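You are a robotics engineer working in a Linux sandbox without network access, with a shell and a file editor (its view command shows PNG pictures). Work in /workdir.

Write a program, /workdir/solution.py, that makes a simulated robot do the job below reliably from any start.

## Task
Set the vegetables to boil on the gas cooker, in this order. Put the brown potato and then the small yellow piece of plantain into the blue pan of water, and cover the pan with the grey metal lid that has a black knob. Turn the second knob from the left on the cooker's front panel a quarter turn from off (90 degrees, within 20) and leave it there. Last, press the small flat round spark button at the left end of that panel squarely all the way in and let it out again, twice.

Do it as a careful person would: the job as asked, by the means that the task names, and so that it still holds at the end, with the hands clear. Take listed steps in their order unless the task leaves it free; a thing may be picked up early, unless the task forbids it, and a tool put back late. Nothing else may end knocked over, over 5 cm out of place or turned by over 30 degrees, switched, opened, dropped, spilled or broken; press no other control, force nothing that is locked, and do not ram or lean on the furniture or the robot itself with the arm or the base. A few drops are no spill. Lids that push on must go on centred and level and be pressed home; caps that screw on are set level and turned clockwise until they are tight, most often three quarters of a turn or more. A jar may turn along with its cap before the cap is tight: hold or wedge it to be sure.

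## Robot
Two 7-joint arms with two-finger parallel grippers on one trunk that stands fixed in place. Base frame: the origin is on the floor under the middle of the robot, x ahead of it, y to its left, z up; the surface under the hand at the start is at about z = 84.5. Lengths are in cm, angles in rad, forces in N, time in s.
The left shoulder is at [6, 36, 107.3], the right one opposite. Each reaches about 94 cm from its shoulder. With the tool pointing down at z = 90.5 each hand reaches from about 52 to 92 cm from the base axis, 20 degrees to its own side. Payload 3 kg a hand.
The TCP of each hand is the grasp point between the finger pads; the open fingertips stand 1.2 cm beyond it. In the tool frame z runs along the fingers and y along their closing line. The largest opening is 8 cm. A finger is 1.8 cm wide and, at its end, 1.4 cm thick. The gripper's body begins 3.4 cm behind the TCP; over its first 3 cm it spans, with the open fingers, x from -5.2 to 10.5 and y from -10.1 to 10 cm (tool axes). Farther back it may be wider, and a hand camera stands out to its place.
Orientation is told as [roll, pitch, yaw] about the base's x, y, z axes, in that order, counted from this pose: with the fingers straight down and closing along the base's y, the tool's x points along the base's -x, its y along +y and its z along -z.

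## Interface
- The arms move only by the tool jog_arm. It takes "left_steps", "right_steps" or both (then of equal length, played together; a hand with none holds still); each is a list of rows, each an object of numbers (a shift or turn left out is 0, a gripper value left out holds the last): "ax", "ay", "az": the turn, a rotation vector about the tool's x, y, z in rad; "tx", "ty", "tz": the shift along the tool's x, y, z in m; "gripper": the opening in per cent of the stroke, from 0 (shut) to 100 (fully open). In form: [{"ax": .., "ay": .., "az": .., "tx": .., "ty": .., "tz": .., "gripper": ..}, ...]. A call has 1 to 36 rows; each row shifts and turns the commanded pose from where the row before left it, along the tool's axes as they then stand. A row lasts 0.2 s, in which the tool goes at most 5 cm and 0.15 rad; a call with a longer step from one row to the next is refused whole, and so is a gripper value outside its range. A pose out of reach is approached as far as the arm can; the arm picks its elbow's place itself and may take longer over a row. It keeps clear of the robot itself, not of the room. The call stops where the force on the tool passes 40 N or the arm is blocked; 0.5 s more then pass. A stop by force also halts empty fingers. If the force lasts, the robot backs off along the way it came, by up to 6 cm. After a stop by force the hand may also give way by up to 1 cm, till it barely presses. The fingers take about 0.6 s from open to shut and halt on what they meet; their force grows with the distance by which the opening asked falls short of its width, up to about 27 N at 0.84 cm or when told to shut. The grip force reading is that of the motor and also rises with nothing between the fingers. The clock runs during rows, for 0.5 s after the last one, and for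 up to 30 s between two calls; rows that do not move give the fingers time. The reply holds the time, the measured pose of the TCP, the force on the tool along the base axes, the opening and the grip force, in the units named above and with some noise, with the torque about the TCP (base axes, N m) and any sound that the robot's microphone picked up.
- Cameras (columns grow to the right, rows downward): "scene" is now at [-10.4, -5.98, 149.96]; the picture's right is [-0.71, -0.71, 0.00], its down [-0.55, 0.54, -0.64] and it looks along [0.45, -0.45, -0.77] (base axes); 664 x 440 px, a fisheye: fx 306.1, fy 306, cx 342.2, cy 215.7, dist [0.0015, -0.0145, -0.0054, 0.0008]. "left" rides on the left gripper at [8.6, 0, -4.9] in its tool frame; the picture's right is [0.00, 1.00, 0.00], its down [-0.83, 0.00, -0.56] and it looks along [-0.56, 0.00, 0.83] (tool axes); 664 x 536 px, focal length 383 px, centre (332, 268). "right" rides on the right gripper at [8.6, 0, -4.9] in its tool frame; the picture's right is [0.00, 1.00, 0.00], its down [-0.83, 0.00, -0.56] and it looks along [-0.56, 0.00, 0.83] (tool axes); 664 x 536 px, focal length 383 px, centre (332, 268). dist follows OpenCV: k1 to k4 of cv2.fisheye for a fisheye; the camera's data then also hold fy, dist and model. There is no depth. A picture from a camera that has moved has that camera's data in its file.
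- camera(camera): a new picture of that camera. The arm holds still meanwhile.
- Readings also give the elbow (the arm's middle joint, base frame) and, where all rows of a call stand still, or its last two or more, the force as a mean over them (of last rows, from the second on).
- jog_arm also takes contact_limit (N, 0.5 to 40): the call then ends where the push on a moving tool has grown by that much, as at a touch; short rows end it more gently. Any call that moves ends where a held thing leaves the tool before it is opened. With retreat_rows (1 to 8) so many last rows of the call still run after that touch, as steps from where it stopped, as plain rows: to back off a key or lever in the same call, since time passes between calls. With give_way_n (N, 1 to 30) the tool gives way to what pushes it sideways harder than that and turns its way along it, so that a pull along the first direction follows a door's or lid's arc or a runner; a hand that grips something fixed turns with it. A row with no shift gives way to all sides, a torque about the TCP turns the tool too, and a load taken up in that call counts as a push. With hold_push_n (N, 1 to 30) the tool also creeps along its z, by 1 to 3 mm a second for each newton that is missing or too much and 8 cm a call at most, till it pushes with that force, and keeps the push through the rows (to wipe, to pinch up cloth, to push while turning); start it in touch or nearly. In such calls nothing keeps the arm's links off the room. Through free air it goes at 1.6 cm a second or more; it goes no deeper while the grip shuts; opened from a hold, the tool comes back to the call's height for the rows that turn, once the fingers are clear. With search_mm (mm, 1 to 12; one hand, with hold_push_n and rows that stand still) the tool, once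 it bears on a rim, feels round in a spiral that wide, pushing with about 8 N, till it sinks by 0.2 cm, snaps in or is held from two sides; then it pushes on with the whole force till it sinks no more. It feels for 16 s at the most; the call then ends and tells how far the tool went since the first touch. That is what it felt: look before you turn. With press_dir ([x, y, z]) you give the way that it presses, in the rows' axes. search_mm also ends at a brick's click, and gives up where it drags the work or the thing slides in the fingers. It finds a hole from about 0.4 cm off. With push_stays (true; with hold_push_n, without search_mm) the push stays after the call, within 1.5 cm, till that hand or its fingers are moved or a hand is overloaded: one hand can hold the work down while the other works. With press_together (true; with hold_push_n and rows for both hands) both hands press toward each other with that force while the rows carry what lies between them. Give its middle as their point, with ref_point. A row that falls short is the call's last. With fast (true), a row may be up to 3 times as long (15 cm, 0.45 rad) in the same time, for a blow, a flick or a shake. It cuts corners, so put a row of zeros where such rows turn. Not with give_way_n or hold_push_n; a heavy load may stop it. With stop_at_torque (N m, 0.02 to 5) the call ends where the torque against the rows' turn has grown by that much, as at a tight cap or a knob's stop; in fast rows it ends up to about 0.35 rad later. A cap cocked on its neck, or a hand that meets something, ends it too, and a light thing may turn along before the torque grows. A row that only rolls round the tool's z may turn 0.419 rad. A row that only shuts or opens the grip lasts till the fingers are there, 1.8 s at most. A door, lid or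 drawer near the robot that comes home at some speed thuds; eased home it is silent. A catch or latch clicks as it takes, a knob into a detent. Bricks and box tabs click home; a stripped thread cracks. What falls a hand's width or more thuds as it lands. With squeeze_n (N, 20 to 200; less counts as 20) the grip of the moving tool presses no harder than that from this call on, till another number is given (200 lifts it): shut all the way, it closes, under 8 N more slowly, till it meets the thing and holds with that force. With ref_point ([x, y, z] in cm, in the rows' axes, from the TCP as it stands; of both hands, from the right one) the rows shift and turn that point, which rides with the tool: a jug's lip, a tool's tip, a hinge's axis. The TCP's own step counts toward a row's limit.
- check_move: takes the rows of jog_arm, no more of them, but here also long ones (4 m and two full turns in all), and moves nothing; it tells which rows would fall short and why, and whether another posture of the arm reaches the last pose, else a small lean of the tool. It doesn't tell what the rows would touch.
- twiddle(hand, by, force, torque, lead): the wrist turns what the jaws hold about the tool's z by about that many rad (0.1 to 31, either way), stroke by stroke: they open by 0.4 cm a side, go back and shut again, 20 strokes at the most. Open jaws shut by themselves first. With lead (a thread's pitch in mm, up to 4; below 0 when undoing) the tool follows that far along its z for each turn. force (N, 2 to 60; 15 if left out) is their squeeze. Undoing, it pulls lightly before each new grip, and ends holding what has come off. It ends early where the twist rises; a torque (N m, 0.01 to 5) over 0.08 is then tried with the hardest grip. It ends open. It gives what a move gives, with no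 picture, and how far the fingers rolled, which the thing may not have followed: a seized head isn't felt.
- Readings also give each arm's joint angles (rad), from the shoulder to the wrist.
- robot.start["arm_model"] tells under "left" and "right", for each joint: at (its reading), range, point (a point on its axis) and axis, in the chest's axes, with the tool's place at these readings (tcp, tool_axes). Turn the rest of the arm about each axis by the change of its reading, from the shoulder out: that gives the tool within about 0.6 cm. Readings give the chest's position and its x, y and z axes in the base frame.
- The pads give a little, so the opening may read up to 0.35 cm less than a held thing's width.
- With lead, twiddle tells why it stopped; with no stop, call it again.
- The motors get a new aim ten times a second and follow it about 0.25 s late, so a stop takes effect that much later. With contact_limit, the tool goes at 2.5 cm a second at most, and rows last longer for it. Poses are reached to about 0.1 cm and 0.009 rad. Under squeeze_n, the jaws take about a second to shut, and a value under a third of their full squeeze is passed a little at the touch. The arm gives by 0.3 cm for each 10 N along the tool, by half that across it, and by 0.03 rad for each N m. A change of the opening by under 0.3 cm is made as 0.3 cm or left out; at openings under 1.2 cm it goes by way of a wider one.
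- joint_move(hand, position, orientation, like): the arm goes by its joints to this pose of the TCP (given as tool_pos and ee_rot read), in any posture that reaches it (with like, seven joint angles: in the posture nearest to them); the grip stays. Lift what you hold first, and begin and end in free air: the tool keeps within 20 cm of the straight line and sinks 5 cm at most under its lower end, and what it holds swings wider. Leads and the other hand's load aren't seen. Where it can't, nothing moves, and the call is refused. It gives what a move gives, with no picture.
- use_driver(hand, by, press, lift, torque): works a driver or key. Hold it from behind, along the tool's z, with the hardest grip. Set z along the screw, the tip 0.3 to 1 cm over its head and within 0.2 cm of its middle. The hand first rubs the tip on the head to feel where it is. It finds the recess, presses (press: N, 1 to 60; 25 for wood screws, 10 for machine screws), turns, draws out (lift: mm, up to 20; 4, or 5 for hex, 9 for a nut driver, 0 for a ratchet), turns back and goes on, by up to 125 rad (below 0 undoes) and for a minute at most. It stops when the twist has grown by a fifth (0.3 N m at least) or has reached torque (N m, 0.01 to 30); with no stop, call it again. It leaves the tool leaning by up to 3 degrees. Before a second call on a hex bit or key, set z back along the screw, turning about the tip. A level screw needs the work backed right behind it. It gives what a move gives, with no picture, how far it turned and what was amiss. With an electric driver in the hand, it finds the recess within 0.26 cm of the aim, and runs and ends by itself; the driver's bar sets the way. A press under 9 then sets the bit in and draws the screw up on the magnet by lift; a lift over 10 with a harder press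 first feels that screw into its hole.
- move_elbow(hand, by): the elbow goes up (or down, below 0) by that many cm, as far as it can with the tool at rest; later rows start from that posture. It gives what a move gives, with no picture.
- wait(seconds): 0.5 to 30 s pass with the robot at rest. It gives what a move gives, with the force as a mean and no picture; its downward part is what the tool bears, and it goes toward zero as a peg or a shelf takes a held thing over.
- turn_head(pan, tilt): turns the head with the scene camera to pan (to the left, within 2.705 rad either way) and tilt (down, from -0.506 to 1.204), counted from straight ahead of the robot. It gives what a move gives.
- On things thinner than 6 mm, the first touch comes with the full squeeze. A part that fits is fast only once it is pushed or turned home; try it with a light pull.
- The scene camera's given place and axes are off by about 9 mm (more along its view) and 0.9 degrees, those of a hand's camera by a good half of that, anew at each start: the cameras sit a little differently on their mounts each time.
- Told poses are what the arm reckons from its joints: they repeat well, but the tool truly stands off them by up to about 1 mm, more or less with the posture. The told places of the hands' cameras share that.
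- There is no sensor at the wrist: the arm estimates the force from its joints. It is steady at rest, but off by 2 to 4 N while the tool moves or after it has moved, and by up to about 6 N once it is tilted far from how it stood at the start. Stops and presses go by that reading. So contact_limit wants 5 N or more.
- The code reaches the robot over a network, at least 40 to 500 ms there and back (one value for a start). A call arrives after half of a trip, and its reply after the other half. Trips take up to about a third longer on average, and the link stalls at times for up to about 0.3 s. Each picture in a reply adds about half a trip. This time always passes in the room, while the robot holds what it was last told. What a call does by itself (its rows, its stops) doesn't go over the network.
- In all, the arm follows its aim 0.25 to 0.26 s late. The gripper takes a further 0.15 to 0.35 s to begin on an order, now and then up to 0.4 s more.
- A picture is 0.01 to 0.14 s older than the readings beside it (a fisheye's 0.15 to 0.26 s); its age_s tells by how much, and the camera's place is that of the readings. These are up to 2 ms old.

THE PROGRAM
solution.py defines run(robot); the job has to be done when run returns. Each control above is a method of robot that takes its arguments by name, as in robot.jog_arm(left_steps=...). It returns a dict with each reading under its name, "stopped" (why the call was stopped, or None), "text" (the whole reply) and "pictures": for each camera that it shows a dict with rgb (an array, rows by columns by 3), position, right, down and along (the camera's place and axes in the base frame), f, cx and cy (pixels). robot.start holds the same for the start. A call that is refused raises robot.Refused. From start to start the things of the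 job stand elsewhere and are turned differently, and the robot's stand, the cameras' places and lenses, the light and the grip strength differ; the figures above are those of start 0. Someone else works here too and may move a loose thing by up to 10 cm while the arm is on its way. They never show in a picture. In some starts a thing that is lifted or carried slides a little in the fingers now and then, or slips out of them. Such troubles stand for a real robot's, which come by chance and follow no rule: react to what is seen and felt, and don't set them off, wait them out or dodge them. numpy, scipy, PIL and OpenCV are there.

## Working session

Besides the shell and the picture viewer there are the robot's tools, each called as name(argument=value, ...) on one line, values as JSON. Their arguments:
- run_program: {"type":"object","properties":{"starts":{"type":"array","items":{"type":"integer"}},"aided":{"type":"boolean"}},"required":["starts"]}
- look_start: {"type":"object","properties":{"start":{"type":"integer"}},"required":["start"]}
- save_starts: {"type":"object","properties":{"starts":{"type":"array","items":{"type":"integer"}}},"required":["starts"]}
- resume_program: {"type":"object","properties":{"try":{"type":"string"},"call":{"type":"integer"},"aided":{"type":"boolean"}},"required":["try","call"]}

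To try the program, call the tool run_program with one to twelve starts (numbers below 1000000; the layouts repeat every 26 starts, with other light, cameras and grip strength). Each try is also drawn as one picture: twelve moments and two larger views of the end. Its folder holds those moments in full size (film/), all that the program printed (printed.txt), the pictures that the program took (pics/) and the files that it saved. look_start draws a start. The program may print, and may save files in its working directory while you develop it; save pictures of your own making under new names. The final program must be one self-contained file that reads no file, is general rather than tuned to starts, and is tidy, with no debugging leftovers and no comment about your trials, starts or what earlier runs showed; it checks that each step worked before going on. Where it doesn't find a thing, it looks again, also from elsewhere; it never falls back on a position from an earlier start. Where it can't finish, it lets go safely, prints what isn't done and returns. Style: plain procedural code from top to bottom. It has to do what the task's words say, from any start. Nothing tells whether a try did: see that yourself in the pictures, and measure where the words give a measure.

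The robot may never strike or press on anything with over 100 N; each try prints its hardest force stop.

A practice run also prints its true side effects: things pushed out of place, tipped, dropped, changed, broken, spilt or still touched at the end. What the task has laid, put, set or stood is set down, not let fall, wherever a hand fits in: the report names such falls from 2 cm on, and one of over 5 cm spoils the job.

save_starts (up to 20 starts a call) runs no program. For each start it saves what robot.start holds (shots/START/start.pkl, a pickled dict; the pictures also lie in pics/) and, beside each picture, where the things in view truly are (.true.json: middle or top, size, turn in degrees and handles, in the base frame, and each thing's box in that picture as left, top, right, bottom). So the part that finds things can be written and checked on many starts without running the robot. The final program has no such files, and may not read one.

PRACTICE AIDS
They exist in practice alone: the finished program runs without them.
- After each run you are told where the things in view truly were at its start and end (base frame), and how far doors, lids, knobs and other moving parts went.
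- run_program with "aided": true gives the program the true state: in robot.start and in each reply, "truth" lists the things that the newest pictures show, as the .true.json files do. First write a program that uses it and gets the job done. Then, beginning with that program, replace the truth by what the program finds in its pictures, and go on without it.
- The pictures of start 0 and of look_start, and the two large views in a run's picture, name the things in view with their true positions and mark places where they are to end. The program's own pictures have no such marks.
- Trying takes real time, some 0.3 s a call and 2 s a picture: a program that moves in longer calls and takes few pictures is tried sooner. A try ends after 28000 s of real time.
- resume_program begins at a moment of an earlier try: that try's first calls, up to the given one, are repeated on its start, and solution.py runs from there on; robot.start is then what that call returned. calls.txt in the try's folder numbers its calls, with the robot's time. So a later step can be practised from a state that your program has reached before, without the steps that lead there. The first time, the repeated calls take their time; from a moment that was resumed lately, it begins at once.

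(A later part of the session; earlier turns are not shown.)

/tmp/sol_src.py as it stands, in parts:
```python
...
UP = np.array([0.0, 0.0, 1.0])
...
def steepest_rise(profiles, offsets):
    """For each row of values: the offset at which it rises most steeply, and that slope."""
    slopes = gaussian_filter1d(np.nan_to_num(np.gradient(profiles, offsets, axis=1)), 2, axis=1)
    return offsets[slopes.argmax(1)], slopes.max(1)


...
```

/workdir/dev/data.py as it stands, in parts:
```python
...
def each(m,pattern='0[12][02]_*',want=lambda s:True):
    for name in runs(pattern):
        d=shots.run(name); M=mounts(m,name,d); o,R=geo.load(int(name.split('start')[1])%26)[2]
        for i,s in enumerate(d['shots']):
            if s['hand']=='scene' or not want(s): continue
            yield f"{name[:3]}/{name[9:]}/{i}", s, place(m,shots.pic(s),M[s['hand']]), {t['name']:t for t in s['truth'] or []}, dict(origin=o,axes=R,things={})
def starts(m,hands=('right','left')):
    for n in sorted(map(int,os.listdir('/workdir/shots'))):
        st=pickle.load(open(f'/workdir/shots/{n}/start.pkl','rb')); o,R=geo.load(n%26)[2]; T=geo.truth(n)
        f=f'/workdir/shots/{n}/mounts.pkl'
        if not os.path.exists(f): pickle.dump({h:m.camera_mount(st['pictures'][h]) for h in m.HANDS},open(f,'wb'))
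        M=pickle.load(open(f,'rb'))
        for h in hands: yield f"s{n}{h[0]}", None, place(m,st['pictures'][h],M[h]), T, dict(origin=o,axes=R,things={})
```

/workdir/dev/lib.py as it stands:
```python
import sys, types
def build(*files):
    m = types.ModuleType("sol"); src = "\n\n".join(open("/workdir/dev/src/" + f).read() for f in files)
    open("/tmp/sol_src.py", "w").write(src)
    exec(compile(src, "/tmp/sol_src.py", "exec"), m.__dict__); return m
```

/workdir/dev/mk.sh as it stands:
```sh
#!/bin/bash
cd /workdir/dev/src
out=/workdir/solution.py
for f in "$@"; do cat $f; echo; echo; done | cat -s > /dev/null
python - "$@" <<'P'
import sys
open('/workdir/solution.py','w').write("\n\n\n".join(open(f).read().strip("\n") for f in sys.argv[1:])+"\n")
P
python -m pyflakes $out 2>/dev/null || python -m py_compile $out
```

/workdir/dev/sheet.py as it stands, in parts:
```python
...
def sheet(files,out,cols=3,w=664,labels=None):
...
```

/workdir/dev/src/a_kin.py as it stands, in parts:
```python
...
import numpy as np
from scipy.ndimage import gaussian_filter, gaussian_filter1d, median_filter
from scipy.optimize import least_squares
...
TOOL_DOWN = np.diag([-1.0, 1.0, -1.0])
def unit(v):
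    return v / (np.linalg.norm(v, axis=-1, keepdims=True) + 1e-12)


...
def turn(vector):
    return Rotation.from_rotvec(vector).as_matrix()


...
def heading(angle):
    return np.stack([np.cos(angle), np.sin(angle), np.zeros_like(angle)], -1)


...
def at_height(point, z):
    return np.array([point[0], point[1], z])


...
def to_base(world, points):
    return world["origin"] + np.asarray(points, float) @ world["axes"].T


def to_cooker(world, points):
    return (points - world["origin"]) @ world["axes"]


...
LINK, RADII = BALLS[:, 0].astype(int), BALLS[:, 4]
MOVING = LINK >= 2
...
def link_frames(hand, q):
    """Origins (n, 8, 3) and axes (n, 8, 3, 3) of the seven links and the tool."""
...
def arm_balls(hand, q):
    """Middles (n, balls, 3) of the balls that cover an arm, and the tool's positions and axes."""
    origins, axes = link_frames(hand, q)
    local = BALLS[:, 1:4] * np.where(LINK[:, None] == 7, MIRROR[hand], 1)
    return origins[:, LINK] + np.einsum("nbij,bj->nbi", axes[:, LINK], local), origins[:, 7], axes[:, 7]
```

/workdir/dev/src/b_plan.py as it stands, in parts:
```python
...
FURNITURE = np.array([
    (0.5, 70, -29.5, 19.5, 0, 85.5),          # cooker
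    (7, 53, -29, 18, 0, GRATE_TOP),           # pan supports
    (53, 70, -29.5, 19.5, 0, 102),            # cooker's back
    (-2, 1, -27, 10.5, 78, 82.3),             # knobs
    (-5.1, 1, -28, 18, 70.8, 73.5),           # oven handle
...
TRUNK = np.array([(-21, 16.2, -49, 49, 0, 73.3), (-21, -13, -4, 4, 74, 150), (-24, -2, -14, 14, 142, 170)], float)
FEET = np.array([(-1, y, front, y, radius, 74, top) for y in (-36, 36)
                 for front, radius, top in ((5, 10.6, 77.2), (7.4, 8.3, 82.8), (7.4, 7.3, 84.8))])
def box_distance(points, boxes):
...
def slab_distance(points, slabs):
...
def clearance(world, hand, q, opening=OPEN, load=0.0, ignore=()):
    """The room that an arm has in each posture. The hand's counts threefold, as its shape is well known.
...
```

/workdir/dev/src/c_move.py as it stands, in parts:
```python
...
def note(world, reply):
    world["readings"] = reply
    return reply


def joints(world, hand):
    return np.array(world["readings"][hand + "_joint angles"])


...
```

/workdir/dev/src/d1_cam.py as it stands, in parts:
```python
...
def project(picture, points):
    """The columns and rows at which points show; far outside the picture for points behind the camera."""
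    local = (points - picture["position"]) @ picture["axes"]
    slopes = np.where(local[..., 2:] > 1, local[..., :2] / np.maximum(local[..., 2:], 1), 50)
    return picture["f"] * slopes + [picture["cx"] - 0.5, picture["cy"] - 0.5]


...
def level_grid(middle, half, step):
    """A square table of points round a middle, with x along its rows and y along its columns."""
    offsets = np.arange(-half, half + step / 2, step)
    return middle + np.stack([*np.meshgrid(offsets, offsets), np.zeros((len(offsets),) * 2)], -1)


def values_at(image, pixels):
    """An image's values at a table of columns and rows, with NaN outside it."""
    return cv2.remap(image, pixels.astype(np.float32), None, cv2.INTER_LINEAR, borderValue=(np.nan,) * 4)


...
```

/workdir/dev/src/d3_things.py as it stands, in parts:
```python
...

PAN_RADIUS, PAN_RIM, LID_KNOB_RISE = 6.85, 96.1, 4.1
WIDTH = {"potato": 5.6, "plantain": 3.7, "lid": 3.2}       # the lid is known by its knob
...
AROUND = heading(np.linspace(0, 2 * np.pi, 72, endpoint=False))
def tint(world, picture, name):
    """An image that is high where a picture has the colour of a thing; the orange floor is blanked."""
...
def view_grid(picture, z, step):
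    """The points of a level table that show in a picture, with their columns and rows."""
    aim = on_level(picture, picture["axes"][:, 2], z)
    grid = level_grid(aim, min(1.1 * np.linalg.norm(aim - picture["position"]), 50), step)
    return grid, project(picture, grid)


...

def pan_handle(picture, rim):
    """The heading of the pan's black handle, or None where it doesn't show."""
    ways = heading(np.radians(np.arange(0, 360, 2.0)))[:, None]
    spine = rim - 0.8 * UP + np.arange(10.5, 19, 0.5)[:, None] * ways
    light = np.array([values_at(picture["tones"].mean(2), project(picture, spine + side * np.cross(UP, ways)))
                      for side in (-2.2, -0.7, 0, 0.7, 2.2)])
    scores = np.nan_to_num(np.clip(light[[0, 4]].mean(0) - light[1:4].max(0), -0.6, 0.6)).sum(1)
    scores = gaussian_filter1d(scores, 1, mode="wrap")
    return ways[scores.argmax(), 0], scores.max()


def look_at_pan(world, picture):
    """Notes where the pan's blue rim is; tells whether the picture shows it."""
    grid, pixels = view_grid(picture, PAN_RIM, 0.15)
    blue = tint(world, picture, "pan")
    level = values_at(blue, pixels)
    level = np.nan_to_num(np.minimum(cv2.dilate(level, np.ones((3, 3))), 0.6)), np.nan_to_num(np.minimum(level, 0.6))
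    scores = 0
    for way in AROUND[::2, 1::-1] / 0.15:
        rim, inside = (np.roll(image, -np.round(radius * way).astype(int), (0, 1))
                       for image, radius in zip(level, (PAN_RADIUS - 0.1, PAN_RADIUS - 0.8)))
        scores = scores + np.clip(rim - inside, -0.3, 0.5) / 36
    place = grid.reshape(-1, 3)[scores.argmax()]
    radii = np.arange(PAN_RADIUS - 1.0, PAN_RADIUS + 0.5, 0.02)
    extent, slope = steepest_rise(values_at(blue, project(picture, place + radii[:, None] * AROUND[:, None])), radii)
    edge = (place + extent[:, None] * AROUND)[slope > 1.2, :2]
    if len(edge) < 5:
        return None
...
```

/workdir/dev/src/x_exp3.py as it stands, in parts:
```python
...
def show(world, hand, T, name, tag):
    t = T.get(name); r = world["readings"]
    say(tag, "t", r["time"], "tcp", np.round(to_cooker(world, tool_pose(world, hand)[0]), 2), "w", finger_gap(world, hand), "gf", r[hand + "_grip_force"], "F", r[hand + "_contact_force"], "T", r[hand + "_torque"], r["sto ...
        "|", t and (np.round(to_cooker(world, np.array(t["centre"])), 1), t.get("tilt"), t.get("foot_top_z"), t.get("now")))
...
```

View /workdir/view/a.png

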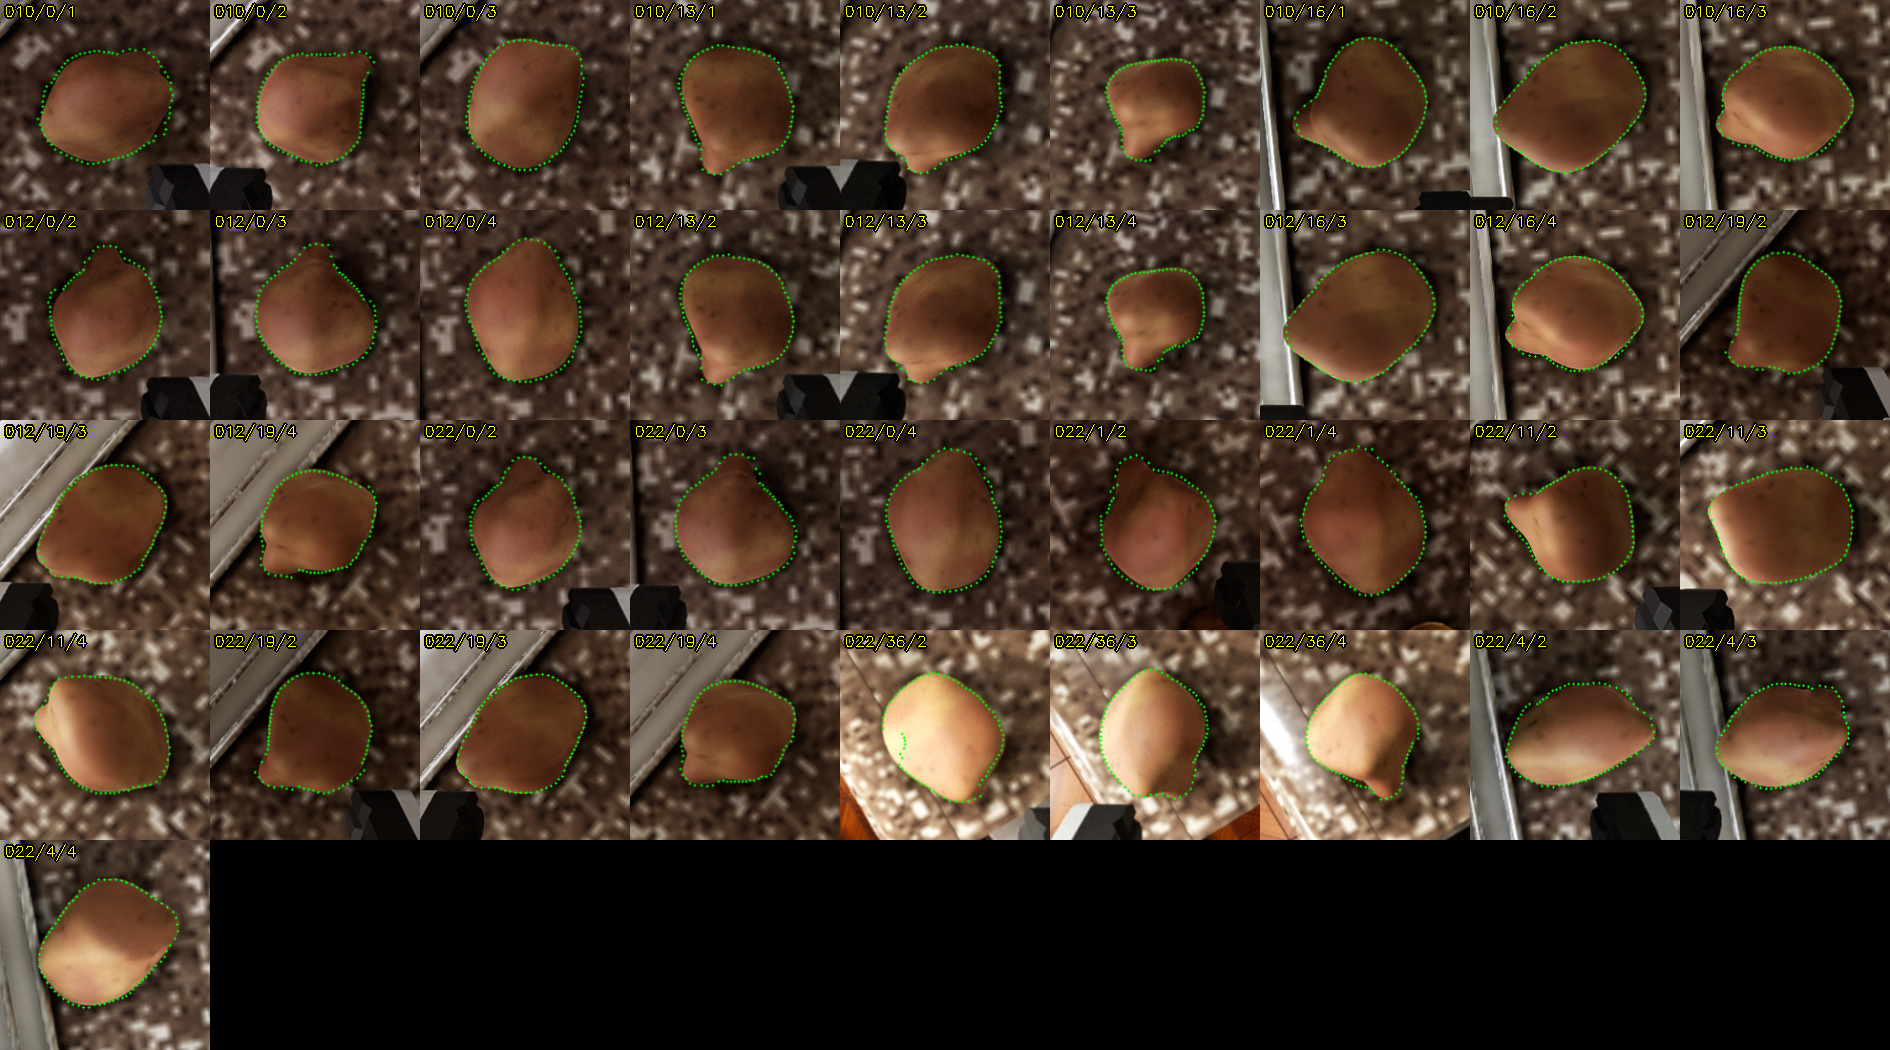

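```bash
cd /workdir/dev; cat > v11.py <<'E'
from lib import build; import data, numpy as np, cv2, itertools, time, pickle; from sheet import sheet
m=build('a_kin.py','b_plan.py','d1_cam.py','d3_things.py'); np.set_printoptions(precision=2,suppress=True,linewidth=170)
G={}; t0=time.process_time();k=0
for tag,s,p,T,w in itertools.chain(data.each(m,want=lambda s:'holds' not in s['tag']),data.starts(m)):
    kind='start'+tag[-1] if s is None else 'top' if 'view_pan' in s['tag'] else 'drop' if 'lower' in s['tag'] else 'other'
    t=T.get('milk pan'); r=m.look_at_pan(w,p); k+=1
    if r is None: 
        G.setdefault(kind+' none',[]).append([0]); continue
    c=m.at_height(np.array(t['centre'])-7*m.heading(np.radians(t['yaw'])),m.PAN_RIM) if t else m.to_base(w,(18.5,6.3,96.1))
    e=(r[0]-c)@w['axes']; ok=np.hypot(*e[:2])<1.5
    h,hs=m.pan_handle(p,r[0]); he=np.degrees(np.arctan2(*(h@w['axes'])[1::-1]))+90
    G.setdefault(kind+(' ok' if ok else ' bad'),[]).append([e[0],e[1],r[1],r[2],r[3],he,hs])
    if not ok and (kind in('top','drop','startr') or r[3]>20): print(tag,kind,e,r[1:])
    if ok and abs(he)>8 and hs>1: print(tag,'handle',he,hs)
print((time.process_time()-t0)/k,'du dv r score n handle hs')
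for k,v in sorted(G.items()): print(k,len(v),*[np.percentile(v,q,axis=0) for q in (0,50,100)],sep='\n   ' if 'none' not in k else ' ')
E
python v11.py
```

```text
010/0/5 handle 263.0 1.5208555
010/0/6 handle 199.0 4.8192334
010/0/14 handle 205.0 5.3574877
010/0/15 handle -77.00000000000003 1.809137
010/13/10 handle -41.99999999999997 1.0911641
010/16/14 handle 48.00000000000001 4.5010757
012/0/6 handle 72.99999999999997 2.536056
012/0/7 handle 217.0 2.683729
012/0/15 handle 104.99999999999997 5.4980526
012/0/16 handle 217.0 2.5465958
012/13/10 handle 196.0 3.7049768
012/13/19 handle 262.0 2.922169
012/16/15 handle 210.0 7.738763
012/16/16 handle 218.0 2.8743174
012/16/19 other [  5.46 -23.33   0.  ] (np.float64(6.655217112491867), np.float32(0.20256765), np.int64(21))
012/19/6 handle 255.0 4.6640124
012/19/15 handle 163.0 4.8848243
012/19/19 other [  5.14 -23.78   0.  ] (np.float64(6.906867689375849), np.float32(0.21976529), np.int64(24))
022/0/6 handle 72.99999999999997 2.1765568
022/0/7 handle 217.0 3.089861
022/0/15 handle -43.00000000000003 3.8672035
022/0/16 handle 217.0 3.1247373
022/0/19 other [  5.71 -25.06   0.  ] (np.float64(6.815485798250624), np.float32(0.1644468), np.int64(21))
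022/1/7 handle -39.00000000000003 2.355508
022/1/15 handle 25.000000000000014 4.3711634
022/1/16 handle -37.000000000000014 2.444409
022/1/18 other [ 10.15 -24.89   0.  ] (np.float64(6.666760116383797), np.float32(0.20153269), np.int64(21))
022/1/19 other [  6.07 -24.42   0.  ] (np.float64(6.655860169764597), np.float32(0.23444425), np.int64(23))
022/11/6 handle 248.0 2.2389019
022/11/15 handle -80.0 5.9598584
022/19/6 handle 255.0 4.618842
022/19/15 handle 163.0 4.5350623
022/36/1 handle -87.00000000000003 2.9455793
022/36/6 drop [10.93 -4.92  0.  ] (np.float64(6.432533590355222), np.float32(0.29805517), np.int64(11))
022/36/7 handle 219.00000000000003 4.368023
022/36/21 drop [-13.13   3.14   0.  ] (np.float64(6.706792553753603), np.float32(0.31894773), np.int64(11))
022/36/22 handle -87.00000000000003 3.3087065
022/4/6 handle 92.0 3.5658345
022/4/21 handle 228.0 4.1600614
s1r handle -43.00000000000003 2.0877144
s2r handle 84.0 2.2920094
s4r handle -46.0 1.7181723
s5r handle 160.0 2.2791016
s6r handle -44.0 1.9107089
s7r handle 92.0 1.6961883
s8r handle -54.0 2.1332283
s11r handle -54.0 2.35762
s13r startr [-40.68 -12.19   0.  ] (np.float64(6.58709612348099), np.float32(0.3158558), np.int64(12))
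s16r handle -62.0 2.5217798
s18r handle 126.0 5.37753
s21r handle 110.0 3.961572
s23r handle 100.0 1.3707818
s24r handle 94.0 1.6717832
s25r handle 120.0 3.889802
s26r handle 97.0 1.337812
s27r startr [-43.41  64.6    0.  ] (np.float64(6.5388511782623775), np.float32(0.327879), np.int64(8))
s28r handle -48.00000000000003 2.1290941
s29r handle 118.0 4.3891544
s33r handle 114.0 2.4190502
s33l handle -36.0 5.712758
s34r handle -40.0 2.0343733
s36r handle 97.0 2.5208223
s37r handle -50.0 1.4694979
s41r handle -59.99999999999997 2.2992373
s42r handle -59.99999999999997 1.6116993
s43r handle -41.99999999999997 1.9377519
s44r handle 88.00000000000001 2.1548586
s45r handle 133.0 3.4085596
s46r handle -59.99999999999997 2.1696966
s47r handle 136.0 3.3314023
s48r handle 90.0 2.8255115
s49r handle 96.0 1.2872365
s51r handle 132.0 3.3836994
s53r startr [-39.58  55.95   0.  ] (np.float64(6.591394691827869), np.float32(0.32683513), np.int64(7))
s68r handle -48.00000000000003 1.9356478
s78r handle 98.99999999999997 1.1756883
s88r handle -17.0 1.819529
s97r handle -79.00000000000003 1.5184002
s105r startr [-36.91  62.55   0.  ] (np.float64(6.489634941616485), np.float32(0.33479446), np.int64(8))
s131r startr [-30.45  41.18   0.  ] (np.float64(6.253931946444244), np.float32(0.33330998), np.int64(10))
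s140r handle 245.0 2.4060612
s157r startr [-39.3   48.71   0.  ] (np.float64(6.628035572426624), np.float32(0.32723656), np.int64(13))
s183r startr [-38.14  50.13   0.  ] (np.float64(6.407103073233797), np.float32(0.3127529), np.int64(9))
0.05420872317633411 du dv r score n handle hs
drop bad
   2
   [-13.13  -4.92   6.43   0.3   11.    23.     2.12]
   [ -1.1   -0.89   6.57   0.31  11.   127.     3.25]
   [ 10.93   3.14   6.71   0.32  11.   231.     4.38]
drop ok
   26
   [ -0.15  -0.83   6.74   0.25  37.   -80.     1.52]
   [ 0.07 -0.11  6.88  0.35 50.   98.5   4.27]
   [  0.22   0.23   7.08   0.48  64.   263.     7.74]
other bad
   201
   [-20.24 -35.22   4.3    0.12   3.   -83.     0.  ]
   [  6.86  26.33   6.54   0.24  10.   127.     1.32]
   [ 28.78  42.39   7.86   0.32  24.   270.     7.86]
other none 7 [0.] [0.] [0.]
other ok
   1
   [  0.05   0.02   6.91   0.34  51.   -42.     1.09]
   [  0.05   0.02   6.91   0.34  51.   -42.     1.09]
   [  0.05   0.02   6.91   0.34  51.   -42.     1.09]
startl bad
   60
   [-61.37   6.59   5.12   0.21   5.   -37.     0.  ]
   [-40.76  57.77   6.45   0.31  12.5  110.     2.41]
   [-12.68 108.1   14.31   0.39  19.   192.     8.38]
startl ok
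   12
   [ -0.37  -0.63   6.83   0.29  32.   -36.     5.71]
   [-0.16 -0.26  6.93  0.32 36.   -2.    8.11]
   [ 0.39 -0.03  7.01  0.39 53.   -0.    8.57]
startr bad
   7
   [-43.41 -12.19   6.25   0.31   7.   -17.     1.22]
   [-39.3   50.13   6.54   0.33   9.    17.     2.9 ]
   [-30.45  64.6    6.63   0.33  13.   159.     4.72]
startr ok
   65
   [ -0.82  -0.49   6.47   0.28  22.   -79.     0.07]
   [-0.19  0.08  6.89  0.41 48.   -1.    2.41]
   [  0.25   0.55   7.13   0.48  72.   265.     7.03]
top none 20 [0.] [0.] [0.]
top ok
   30
   [ -0.27  -0.15   6.87   0.29  51.   -87.     2.1 ]
   [ 0.1  -0.04  6.91  0.44 72.    1.    3.22]
   [  0.32   0.24   7.03   0.49  72.   219.     5.29]
```

```bash
cd /workdir/dev; cat > v12.py <<'E'
from lib import build; import data, numpy as np, cv2, itertools, time, pickle; from sheet import sheet
m=build('a_kin.py','b_plan.py','d1_cam.py','d3_things.py'); ims=[];labs=[]
for tag,s,p,T,w in itertools.chain(data.each(m,'0[12]2_*',want=lambda s:'view_pan' in s['tag']),data.starts(m,('right',))):
    t=T.get('milk pan'); r=m.look_at_pan(w,p)
    if r is None: print(tag,'none',s and s['tag'])
    if tag not in ('012/0/7','022/1/7','022/1/1','022/36/1','022/4/1','022/11/1','022/19/1','012/13/1','s1r','s2r','s5r','s18r','s21r','s25r','s36r','s47r','s0r','s3r'): continue
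    U,V=np.meshgrid(np.arange(34,3,-0.1),np.arange(18,-20,-0.1),indexing='ij')
    P=m.to_base(w,np.stack([U,V,np.full_like(U,95.3)],-1))
    L=m.values_at(p['tones'],m.project(p,P)); ims.append((np.nan_to_num(L+3.5,nan=0)*55).clip(0,255).astype(np.uint8)[...,::-1]); labs.append(tag)
sheet(ims,'/workdir/view/a.png',5,380,labs)
E
python v12.py
```

```text
012/0/24 none turn_knob>view_panel>snap
012/0/25 none turn_knob>view_panel>snap
012/0/26 none turn_knob>view_panel>snap
012/0/27 none turn_knob>view_panel>snap
012/0/28 none turn_knob>view_panel>snap
012/13/28 none turn_knob>view_panel>snap
012/13/29 none turn_knob>view_panel>snap
012/16/24 none turn_knob>view_panel>snap
012/16/25 none turn_knob>view_panel>snap
022/0/24 none turn_knob>view_panel>snap
022/0/25 none turn_knob>view_panel>snap
022/0/26 none turn_knob>view_panel>snap
022/1/24 none turn_knob>view_panel>snap
022/1/25 none turn_knob>view_panel>snap
022/11/24 none turn_knob>view_panel>snap
022/11/25 none turn_knob>view_panel>snap
022/36/30 none turn_knob>view_panel>snap
022/36/31 none turn_knob>view_panel>snap
022/4/30 none turn_knob>view_panel>snap
022/4/31 none turn_knob>view_panel>snap
```

View /workdir/view/a.png

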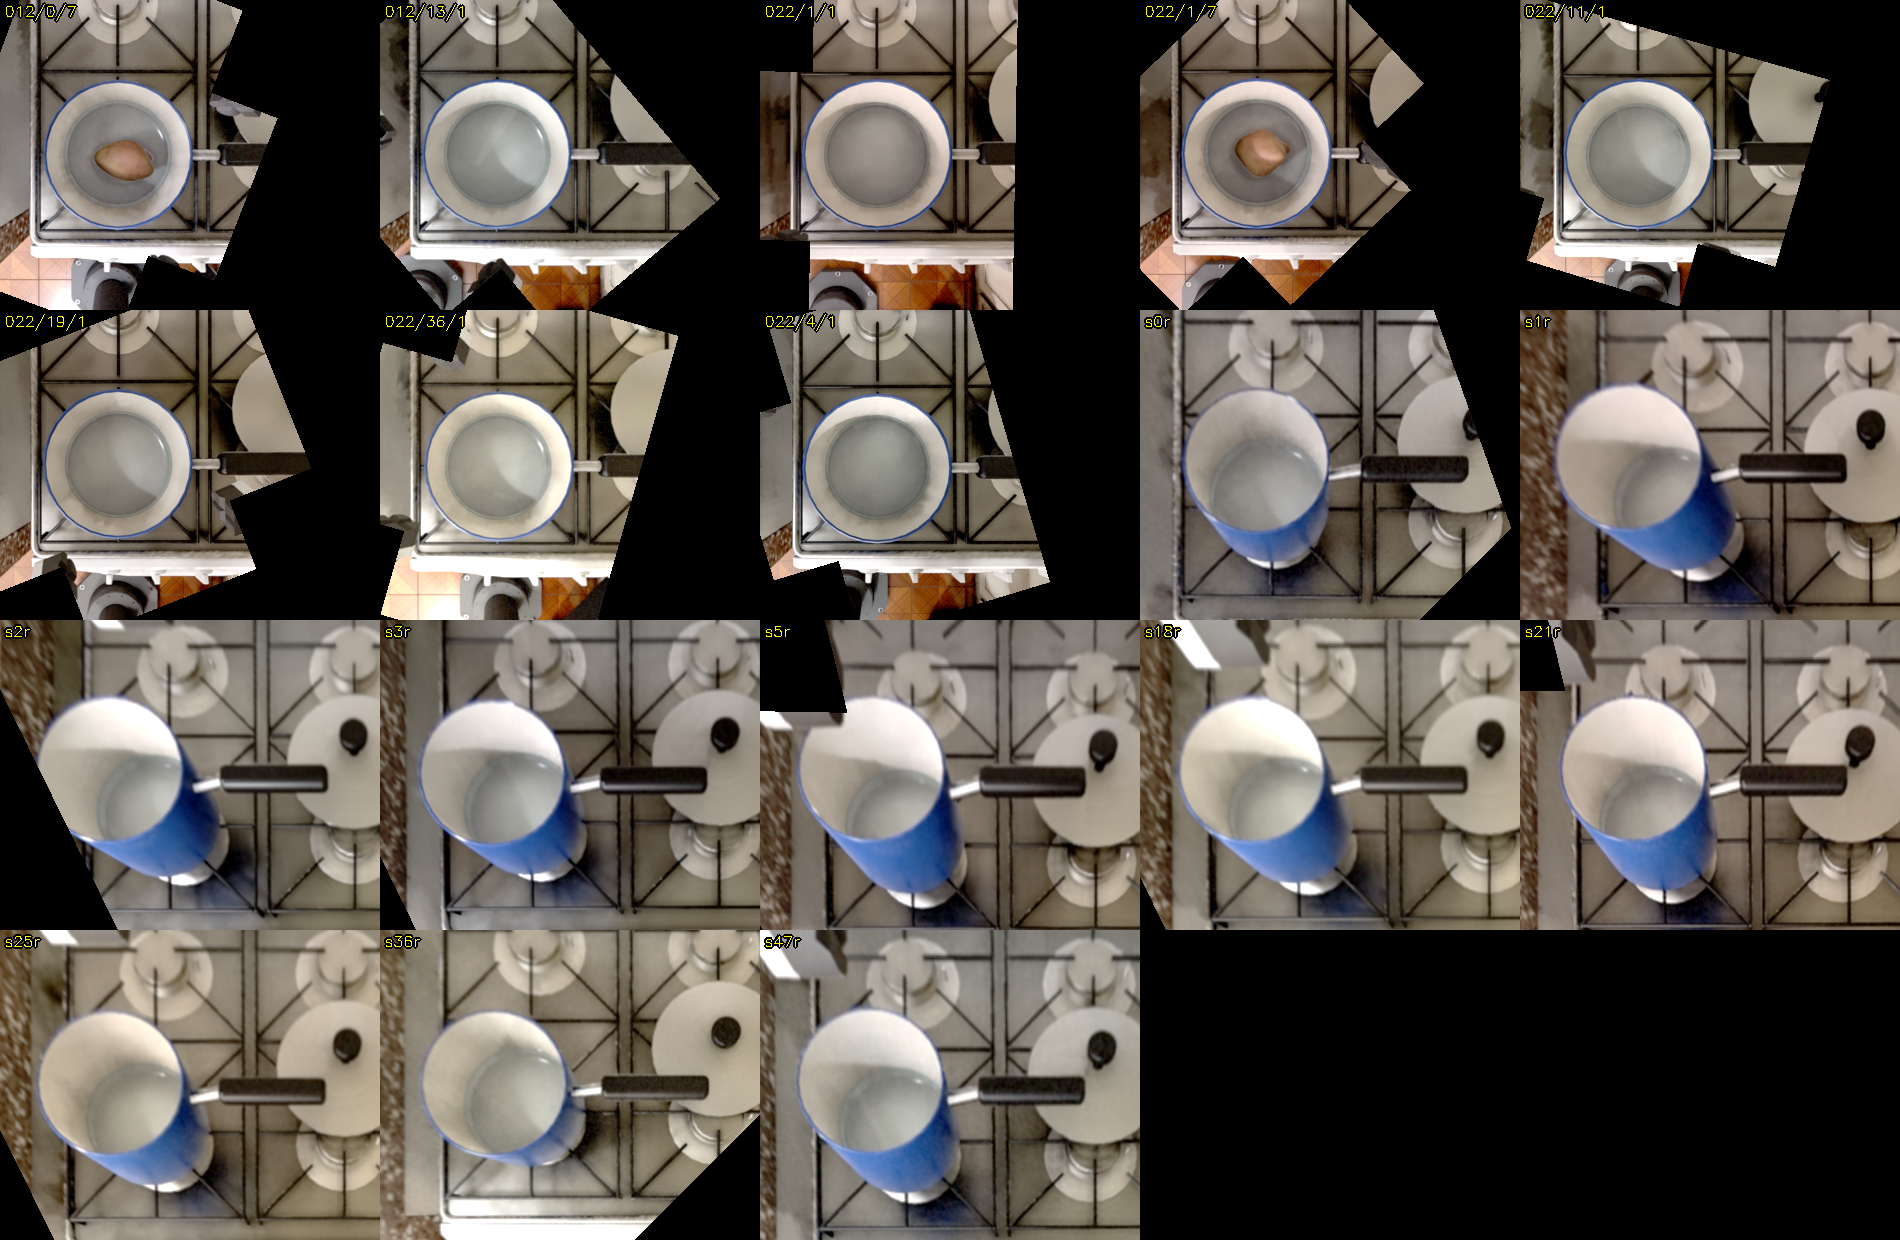

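```bash
cd /workdir/dev; python - <<'E'
s=open('src/d3_things.py').read()
a=s.index('def pan_handle')
s=s[:a]+'''def pan_handle(picture, rim):
    """The heading of the pan's black handle, or None where it doesn't show."""
    ways = heading(np.radians(np.arange(0, 360, 2.0)))[:, None]
    spine = rim - 0.8 * UP + np.arange(10.5, 20, 0.5)[:, None] * ways
    light = np.array([values_at(picture["tones"].mean(2), project(picture, spine + side * np.cross(UP, ways)))
                      for side in (-1.8, -0.7, 0, 0.7, 1.8)])
    contrasts = np.minimum(light[0], light[4]) - light[1:4].mean(0)
    scores = gaussian_filter1d(np.nan_to_num(np.clip(contrasts, -0.4, 1.0)).sum(1), 1, mode="wrap")
    return ways[scores.argmax(), 0], scores.max()


def look_at_pan(world, picture):
    """The middle of the pan's blue rim, or None where it doesn't show."""
    grid, pixels = view_grid(picture, PAN_RIM, 0.15)
    blue = tint(world, picture, "pan")
    level = np.nan_to_num(np.clip(values_at(blue, pixels), 0, 0.6))
    layers, scores = ((cv2.dilate(level, np.ones((3, 3))), PAN_RADIUS + 0.1), (-level, PAN_RADIUS - 0.7)), 0
    for way in AROUND[::2, 1::-1] / 0.15:
        scores += sum(np.roll(image, -np.round(radius * way).astype(int), (0, 1)) for image, radius in layers)
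    place = grid.reshape(-1, 3)[scores.argmax()]
    radii = PAN_RADIUS + np.arange(-0.9, 0.7, 0.02)
    extent, slope = steepest_rise(values_at(blue, project(picture, place + radii[:, None] * AROUND[:, None])), radii)
    edge = place + extent[:, None] * AROUND
    fit = least_squares(lambda x: (np.linalg.norm(edge[:, :2] - x, axis=1) - PAN_RADIUS) * (slope > 0.8), place[:2],
                        loss="cauchy", f_scale=0.1)
    return at_height(fit.x, PAN_RIM), 0, scores.max()/36, ((np.abs(fit.fun) < 0.2) & (slope > 0.8)).sum()
'''
s=s.replace('LID_KNOB_RISE = 6.85,','LID_KNOB_RISE = 6.9,')
open('src/d3_things.py','w').write(s)
s=open('v11.py').read().replace("'view_pan' in","'view_pan>' in").replace("hs>1","hs>2.5").replace("r[3]>20","r[3]>26")
open('v11.py','w').write(s)
E
python v11.py
```

```text
010/0/5 handle 265.0 3.4783063
010/0/6 handle 199.0 5.7967696
010/0/14 handle 243.0 5.3609147
010/16/14 handle 48.00000000000001 3.5394585
012/0/1 handle -89.0 4.063747
012/0/6 handle 75.0 3.7475529
012/0/7 handle 217.0 2.6819196
012/0/15 handle 143.0 4.0751653
012/0/16 handle 219.00000000000003 2.603589
012/19/6 handle 257.0 4.73612
022/0/1 handle -89.0 4.294545
022/0/6 handle 75.0 3.1854253
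022/0/7 handle 217.0 2.6496866
022/0/15 handle -41.00000000000003 4.484913
022/0/16 handle 217.0 2.7896402
022/1/15 handle -23.0 3.6557593
022/11/6 handle -32.0 4.412132
022/19/6 handle 193.0 4.2434087
022/19/15 handle 161.0 2.9191916
022/19/16 handle 219.00000000000003 3.3376334
022/36/1 handle -87.00000000000003 4.979801
022/36/6 handle 97.0 5.863436
022/36/7 handle -83.00000000000003 3.290234
022/36/21 handle 263.0 3.028154
022/36/22 handle -87.00000000000003 4.9680295
022/4/1 handle 216.0 2.8634915
022/4/6 handle 74.00000000000001 3.3025687
s1r handle 104.99999999999997 2.7166579
s3r handle 248.0 3.7680757
s6l handle -40.0 3.8713088
s8l handle -40.0 3.2432208
s13r handle 128.0 4.1020136
s14l handle -37.99999999999997 3.2708404
s15l handle -36.0 4.8073335
s17r handle 254.0 3.4089627
s18l handle -37.99999999999997 4.2004137
s20l handle -40.0 3.614625
s21r handle 112.0 6.868669
s22l handle -41.99999999999997 3.286159
s23l handle -40.0 3.3025873
s24l handle -33.99999999999997 5.109414
s25l handle -33.99999999999997 4.7924438
s32l handle -36.0 4.9419756
s33l handle -36.0 5.041173
s38l handle -36.0 4.142857
s40l handle -33.99999999999997 4.06872
s42l handle -36.0 4.060324
s45r handle -23.0 2.906156
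s46l handle -32.0 5.924443
s47l handle -37.99999999999997 4.6866612
s48l handle -32.0 5.4897223
s49l handle -33.99999999999997 6.052423
s50l handle -36.0 4.187111
s123r handle -19.0 3.7197433
0.05286642035266821 du dv r score n handle hs
drop ok
   28
   [ -0.17  -0.81   0.     0.36  36.   -41.     1.06]
   [ 0.07 -0.1   0.    0.43 52.5  86.    3.6 ]
   [  0.24   0.22   0.     0.58  72.   265.     5.86]
other bad
   227
   [-19082.57  -5279.83      0.        0.        0.      -89.        0.  ]
   [ 0.71 10.11  0.    0.03  7.   90.    1.01]
   [ 40.02  55.11   0.     0.15  20.   270.     7.01]
other ok
   2
   [ 0.04 -0.11  0.    0.18 19.    1.    0.86]
   [  0.04  -0.04   0.     0.32  35.5  110.5    1.86]
   [  0.04   0.03   0.     0.45  52.   220.     2.86]
startl bad
   38
   [-41.9   -5.54   0.     0.     0.   -83.    -0.55]
   [-14.98  39.22   0.     0.05   2.5  184.5    0.51]
   [ 24.54 105.8    0.     0.14  17.   270.    12.01]
startl ok
   34
   [ -0.57  -0.69   0.     0.17  21.   -42.     0.26]
   [ -0.12  -0.28   0.     0.31  43.5  -34.     5.03]
   [  0.51   0.13   0.     0.38  57.   144.     9.53]
startr ok
   72
   [ -0.66  -0.25   0.     0.23  21.   -69.     0.  ]
   [-0.24  0.07  0.    0.4  63.   -0.    5.08]
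   [  0.1    0.53   0.     0.59  72.   254.     9.5 ]
top ok
   30
   [ -0.27  -0.15   0.     0.59  52.   -89.     1.91]
   [ 0.09 -0.04  0.    0.6  72.   -0.    3.75]
   [  0.32   0.24   0.     0.6   72.   219.     8.81]
```

```bash
cd /workdir/dev; cat > src/d4_panel.py <<'E'
PANEL_IN, PANEL_UP = np.array([0.976, 0.0, -0.22]), np.array([0.22, 0.0, 0.976])
KNOB, BUTTON = np.array([0.0, 0.0, 79.8]), np.array([0.4, 15.3, 79.7])
KNOB_STEP = np.array([0.0, 8.0, 0.0])
KNOB_TOP, MARK_RADIUS = 1.75, 1.1             # a knob's red mark: how far out from its middle, and off its axis


def red_mark(world, picture, knob):
    """The column and row of the red mark on the knob with this middle, or None."""
    table = level_grid(np.zeros(3), 3.2, 0.04)[..., :2] @ np.array([unit(KNOB_STEP), PANEL_UP])
    pixels = project(picture, to_base(world, knob - KNOB_TOP * PANEL_IN + table))
    red, green, blue = np.moveaxis(values_at(np.log(picture["rgb"] + np.float32(6)), pixels), -1, 0)
    redness = np.nan_to_num(red - np.maximum(green, blue))
    redness = gaussian_filter(cv2.morphologyEx(redness, cv2.MORPH_TOPHAT, np.ones((13, 13))), 1.5)
    patches = label(redness > redness.max() / 2)[0]
    mark = patches == patches.flat[redness.argmax()]
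    return pixels[mark].mean(0), redness.max(), mark.sum() * 0.04 ** 2, table[mark].mean(0)
E
sed -i 's/gaussian_filter1d, median_filter/gaussian_filter1d, label, median_filter/' src/a_kin.py
cat > v13.py <<'E'
from lib import build; import data, numpy as np, cv2
m=build('a_kin.py','b_plan.py','d1_cam.py','d3_things.py','d4_panel.py'); np.set_printoptions(precision=2,suppress=True,linewidth=170)
for tag,s,p,T,w in data.each(m,want=lambda s:'view_panel' in s['tag']):
    R=[m.red_mark(w,p,m.KNOB+k*m.KNOB_STEP) for k in (1,0,-1)]
    print(tag,s['hand'][0],T['front left ring knob']['now'],*["| %.2f %.2f %s"%(r[1],r[2],r[3][1:]*[1,1/.976]) for r in R])
E
python v13.py
```

```text
012/0/24 l 0.0 | 0.90 0.19 [-0.    1.22] | 1.03 0.20 [-0.01  1.24] | 1.19 0.20 [-0.03  1.24]
012/0/25 l 0.0 | 0.91 0.19 [-0.01  1.2 ] | 1.03 0.18 [-0.02  1.24] | 1.23 0.20 [-0.04  1.26]
012/0/26 l 0.0 | 0.93 0.21 [-0.03  1.21] | 1.04 0.21 [-0.05  1.22] | 1.20 0.22 [-0.08  1.24]
012/0/27 l 0.0 | 0.92 0.20 [-0.01  1.19] | 1.01 0.18 [-0.02  1.19] | 1.16 0.19 [-0.06  1.18]
012/0/28 l 0.0 | 0.90 0.21 [-0.05  1.24] | 1.04 0.19 [-0.06  1.24] | 1.14 0.22 [-0.08  1.26]
012/13/28 r 0.0 | 0.58 0.19 [0.09 1.02] | 0.63 0.19 [0.11 1.04] | 0.65 0.20 [0.16 1.09]
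012/13/29 r 88.8 | 0.58 0.19 [0.11 1.27] | 0.54 0.17 [-1.07  0.1 ] | 0.67 0.18 [0.22 1.33]
012/16/24 r 0.0 | 0.87 0.18 [0.2  0.94] | 0.96 0.18 [0.18 0.9 ] | 1.00 0.17 [0.22 0.9 ]
012/16/25 r 89.9 | 0.89 0.17 [0.1  1.41] | 0.84 0.20 [-1.03  0.2 ] | 0.96 0.21 [0.2  1.41]
022/0/24 l 0.0 | 0.90 0.20 [-0.01  1.26] | 1.01 0.22 [0.   1.24] | 1.18 0.18 [-0.02  1.25]
022/0/25 l 0.0 | 1.08 0.18 [-0.02  1.24] | 0.98 0.20 [-0.03  1.24] | 1.18 0.21 [-0.08  1.25]
022/0/26 l 90.3 | 1.04 0.19 [-0.07  1.2 ] | 1.16 0.22 [-1.33 -0.  ] | 1.27 0.22 [-0.16  1.23]
022/1/24 r 0.0 | 0.83 0.20 [0.07 1.21] | 1.03 0.17 [0.18 1.22] | 0.99 0.20 [0.32 1.26]
022/1/25 r 89.6 | 0.87 0.20 [0.09 1.23] | 1.08 0.20 [-1.05  0.04] | 0.97 0.21 [0.28 1.26]
022/11/24 r 0.0 | 0.89 0.17 [-0.1   1.26] | 1.00 0.20 [-0.04  1.31] | 1.06 0.21 [-0.04  1.3 ]
022/11/25 r 89.8 | 0.90 0.18 [-0.02  1.16] | 0.86 0.20 [-1.21  0.  ] | 0.99 0.21 [0.16 1.24]
022/36/30 l 0.0 | 0.76 0.18 [-0.02  1.28] | 0.75 0.21 [0.   1.26] | 0.86 0.17 [0.02 1.3 ]
022/36/31 l 90.0 | 0.84 0.17 [-0.02  1.33] | 0.79 0.21 [-1.19  0.12] | 0.88 0.18 [0.06 1.35]
022/4/30 r 0.0 | 0.97 0.18 [0.01 1.  ] | 1.10 0.18 [-0.02  1.05] | 1.05 0.18 [0.02 1.08]
022/4/31 r 90.0 | 0.95 0.18 [0.02 1.04] | 1.22 0.19 [-1.25 -0.18] | 1.06 0.18 [-0.01  1.07]
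```

```bash
cd /workdir/runs; grep -n "REFUSED" -B4 022_start19/log.txt | cut -c1-260 | head -30; cat ../dev/src/x_exp6.py; cat 023_start19/printed.txt | cut -c1-250 | head -30; tail -15 022_start19/calls.txt | cut -c1-300
```

```text
153-   = park right -> True cpu 0.0
154-101 t148 joint l view_panel>reach_view>reach>travel [-48.1, 61.0, 95.6] w 8.0 0.0 F [0.9, 2.0, 2.2] 
155-102 t149 joint l view_panel>reach_view>reach>travel [-46.7, 64.7, 84.0] w 8.0 0.1 F [0.5, 1.0, 3.3] 
156-103 t151 joint l view_panel>reach_view>reach>travel [-17.7, 47.6, 86.2] w 8.0 0.1 F [-0.7, -0.5, -0.5] 
157:  REFUSED joint_move turn_knob>view_panel>reach_view>reach>travel it found no way there; nothing moved
158-   = reach -> None cpu 0.3
159:  REFUSED joint_move turn_knob>view_panel>reach_view>reach>travel it found no way there; nothing moved
160-   = reach -> None cpu 0.0
161:  REFUSED joint_move turn_knob>view_panel>reach_view>reach>travel it found no way there; nothing moved
162-   = reach -> None cpu 0.0
163:  REFUSED joint_move turn_knob>view_panel>reach_view>reach>travel it found no way there; nothing moved
164-   = reach -> None cpu 0.0
165-104 t152 joint l view_panel>reach_view>reach>travel [-22.1, 58.0, 81.1] w 8.0 0.0 F [1.8, -0.1, 0.2] 
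166-105 t154 joint l view_panel>reach_view>reach>travel [-9.7, 37.0, 85.0] w 8.0 0.0 F [-0.4, -0.5, 0.5] 
167:  REFUSED joint_move turn_knob>view_panel>reach_view>reach>travel it found no way there; nothing moved
168-   = reach -> None cpu 0.1
169:  REFUSED joint_move turn_knob>view_panel>reach_view>reach>travel it found no way there; nothing moved
def run(robot):
    world = {"robot": robot, "readings": robot.start, "random": np.random.default_rng(0), "things": {}, "in pan": {}, "parked": {"right"}, "held": None}
    world["origin"] = np.array([35.2, -47.5, 0]); world["axes"] = turn(UP * np.radians(-45))
    np.set_printoptions(precision=2, suppress=True)
    way = ranked_ways(world, panel_views(world, to_base(world, KNOB + [0, 6, 0]), ["left"]))[0]
    print(joints(world, "left"), joints(world, "right"), way["q"], route(world, "left", way["q"]))
    q0 = joints(world, "left")
    for s in (0.1, 0.2, 0.3, 0.4, 0.5, 0.7, 1.0):
        q = q0 + s * (way["q"] - q0); origins, axes = link_frames("left", q)
        try:
            r = note(world, robot.joint_move(hand="left", position=origins[0, 7].tolist(), orientation=Rotation.from_matrix(axes[0, 7] @ TOOL_DOWN).as_euler("xyz").tolist(), like=q.tolist()))
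            print(s, "ok", joints(world, "left") - q, clearance(world, "left", q[None]))
        except robot.Refused as e: print(s, e, clearance(world, "left", q[None]), origins[0, 7])
[ 0.75  0.53 -0.11  1.9   0.01  0.74 -0.03] [ 1.2 -0.5  0.   2.6  0.   1.3 -0.8] [ 0.12  1.52  1.12  1.81  2.7   0.88 -0.99] [array([ 0.46,  0.56, -0.03,  1.9 ,  0.26,  0.75, -0.13]), array([ 0.35,  1.14,  0.64,  1.79,  1.62,  0.84, -0.62]), array([ 
0.1 ok [ 0.01  0.   -0.01 -0.    0.01  0.   -0.01] [2.43]
0.2 ok [-0.03  0.    0.03 -0.   -0.03 -0.    0.02] [2.23]
0.3 ok [-0.    0.    0.01 -0.   -0.01 -0.    0.01] [2.88]
0.4 ok [-0.01 -0.    0.01  0.01 -0.01 -0.01  0.  ] [4.17]
0.5 ok [ 0. -0. -0. -0. -0. -0.  0.] [5.86]
0.7 ok [ 0.01 -0.   -0.01  0.    0.01  0.01 -0.  ] [4.44]
1.0 ok [ 0.02 -0.03 -0.02  0.    0.02  0.01  0.03] [6.9]
93 137.3 s camera
94 138.6 s jog_arm
95 138.7 s camera
96 139.9 s jog_arm
97 139.9 s camera
98 143.1 s joint_move
99 144.6 s joint_move
100 146.1 s joint_move
101 147.7 s joint_move
102 149.0 s joint_move
103 150.9 s joint_move
104 152.5 s joint_move
105 153.9 s joint_move
106 160.5 s joint_move
107 162.4 s joint_move
```

```bash
cd /workdir/dev; cat > src/x_exp7.py <<'E'
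def run(robot):
    world = {"robot": robot, "readings": robot.start, "random": np.random.default_rng(0), "things": {}, "in pan": {}, "parked": {"right"}, "held": None}
    world["origin"] = np.array([35.2, -47.5, 0]); world["axes"] = turn(UP * np.radians(-45))
    np.set_printoptions(precision=2, suppress=True)
    q0 = joints(world, "left"); goal = np.array([0.12, 1.52, 1.12, 1.81, 2.7, 0.88, -0.99])
    def go(q):
        origins, axes = link_frames("left", q)
        try:
            note(world, robot.joint_move(hand="left", position=origins[0, 7].tolist(), orientation=Rotation.from_matrix(axes[0, 7] @ TOOL_DOWN).as_euler("xyz").tolist(), like=q.tolist())); return True
        except robot.Refused as e: return False
    rng = np.random.default_rng(1)
    T = [np.array([0.46, 0.56, -0.03, 1.9, 0.26, 0.75, -0.13])] + [q0 + (goal - q0) * 0.25 * rng.uniform() + rng.normal(size=7) * 0.15 for _ in range(26)]
    for q in T:
        line = np.linspace(q0, q, 12); c = clearance(world, "left", line)
        if c.min() < 1.5: continue
        ok = go(q); B = arm_balls("left", line)[0]
        other = arm_balls("right", joints(world, "right"))[0][0]
        print("ok " if ok else "NO ", q, to_cooker(world, link_frames("left", q)[0][0, 7]).round(), "c %.1f end %.1f" % (c.min(), c[-1]), "furn %.1f" % (box_distance(to_cooker(world, B), FURNITURE) - RADII).min(),
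              "other %.1f" % (cdist(B.reshape(-1, 3), other) - RADII - np.tile(RADII, 12)[:, None]).min(), "trunk %.1f" % (np.minimum(box_distance(B, TRUNK), slab_distance(B, FEET)) - RADII)[:, MOVING].min())
        if ok and not go(q0): print("no way back"); return
E
./mk.sh a_kin.py b_plan.py c_move.py e_ways.py f_truth.py x_exp7.py
```

```text
(no output)
```

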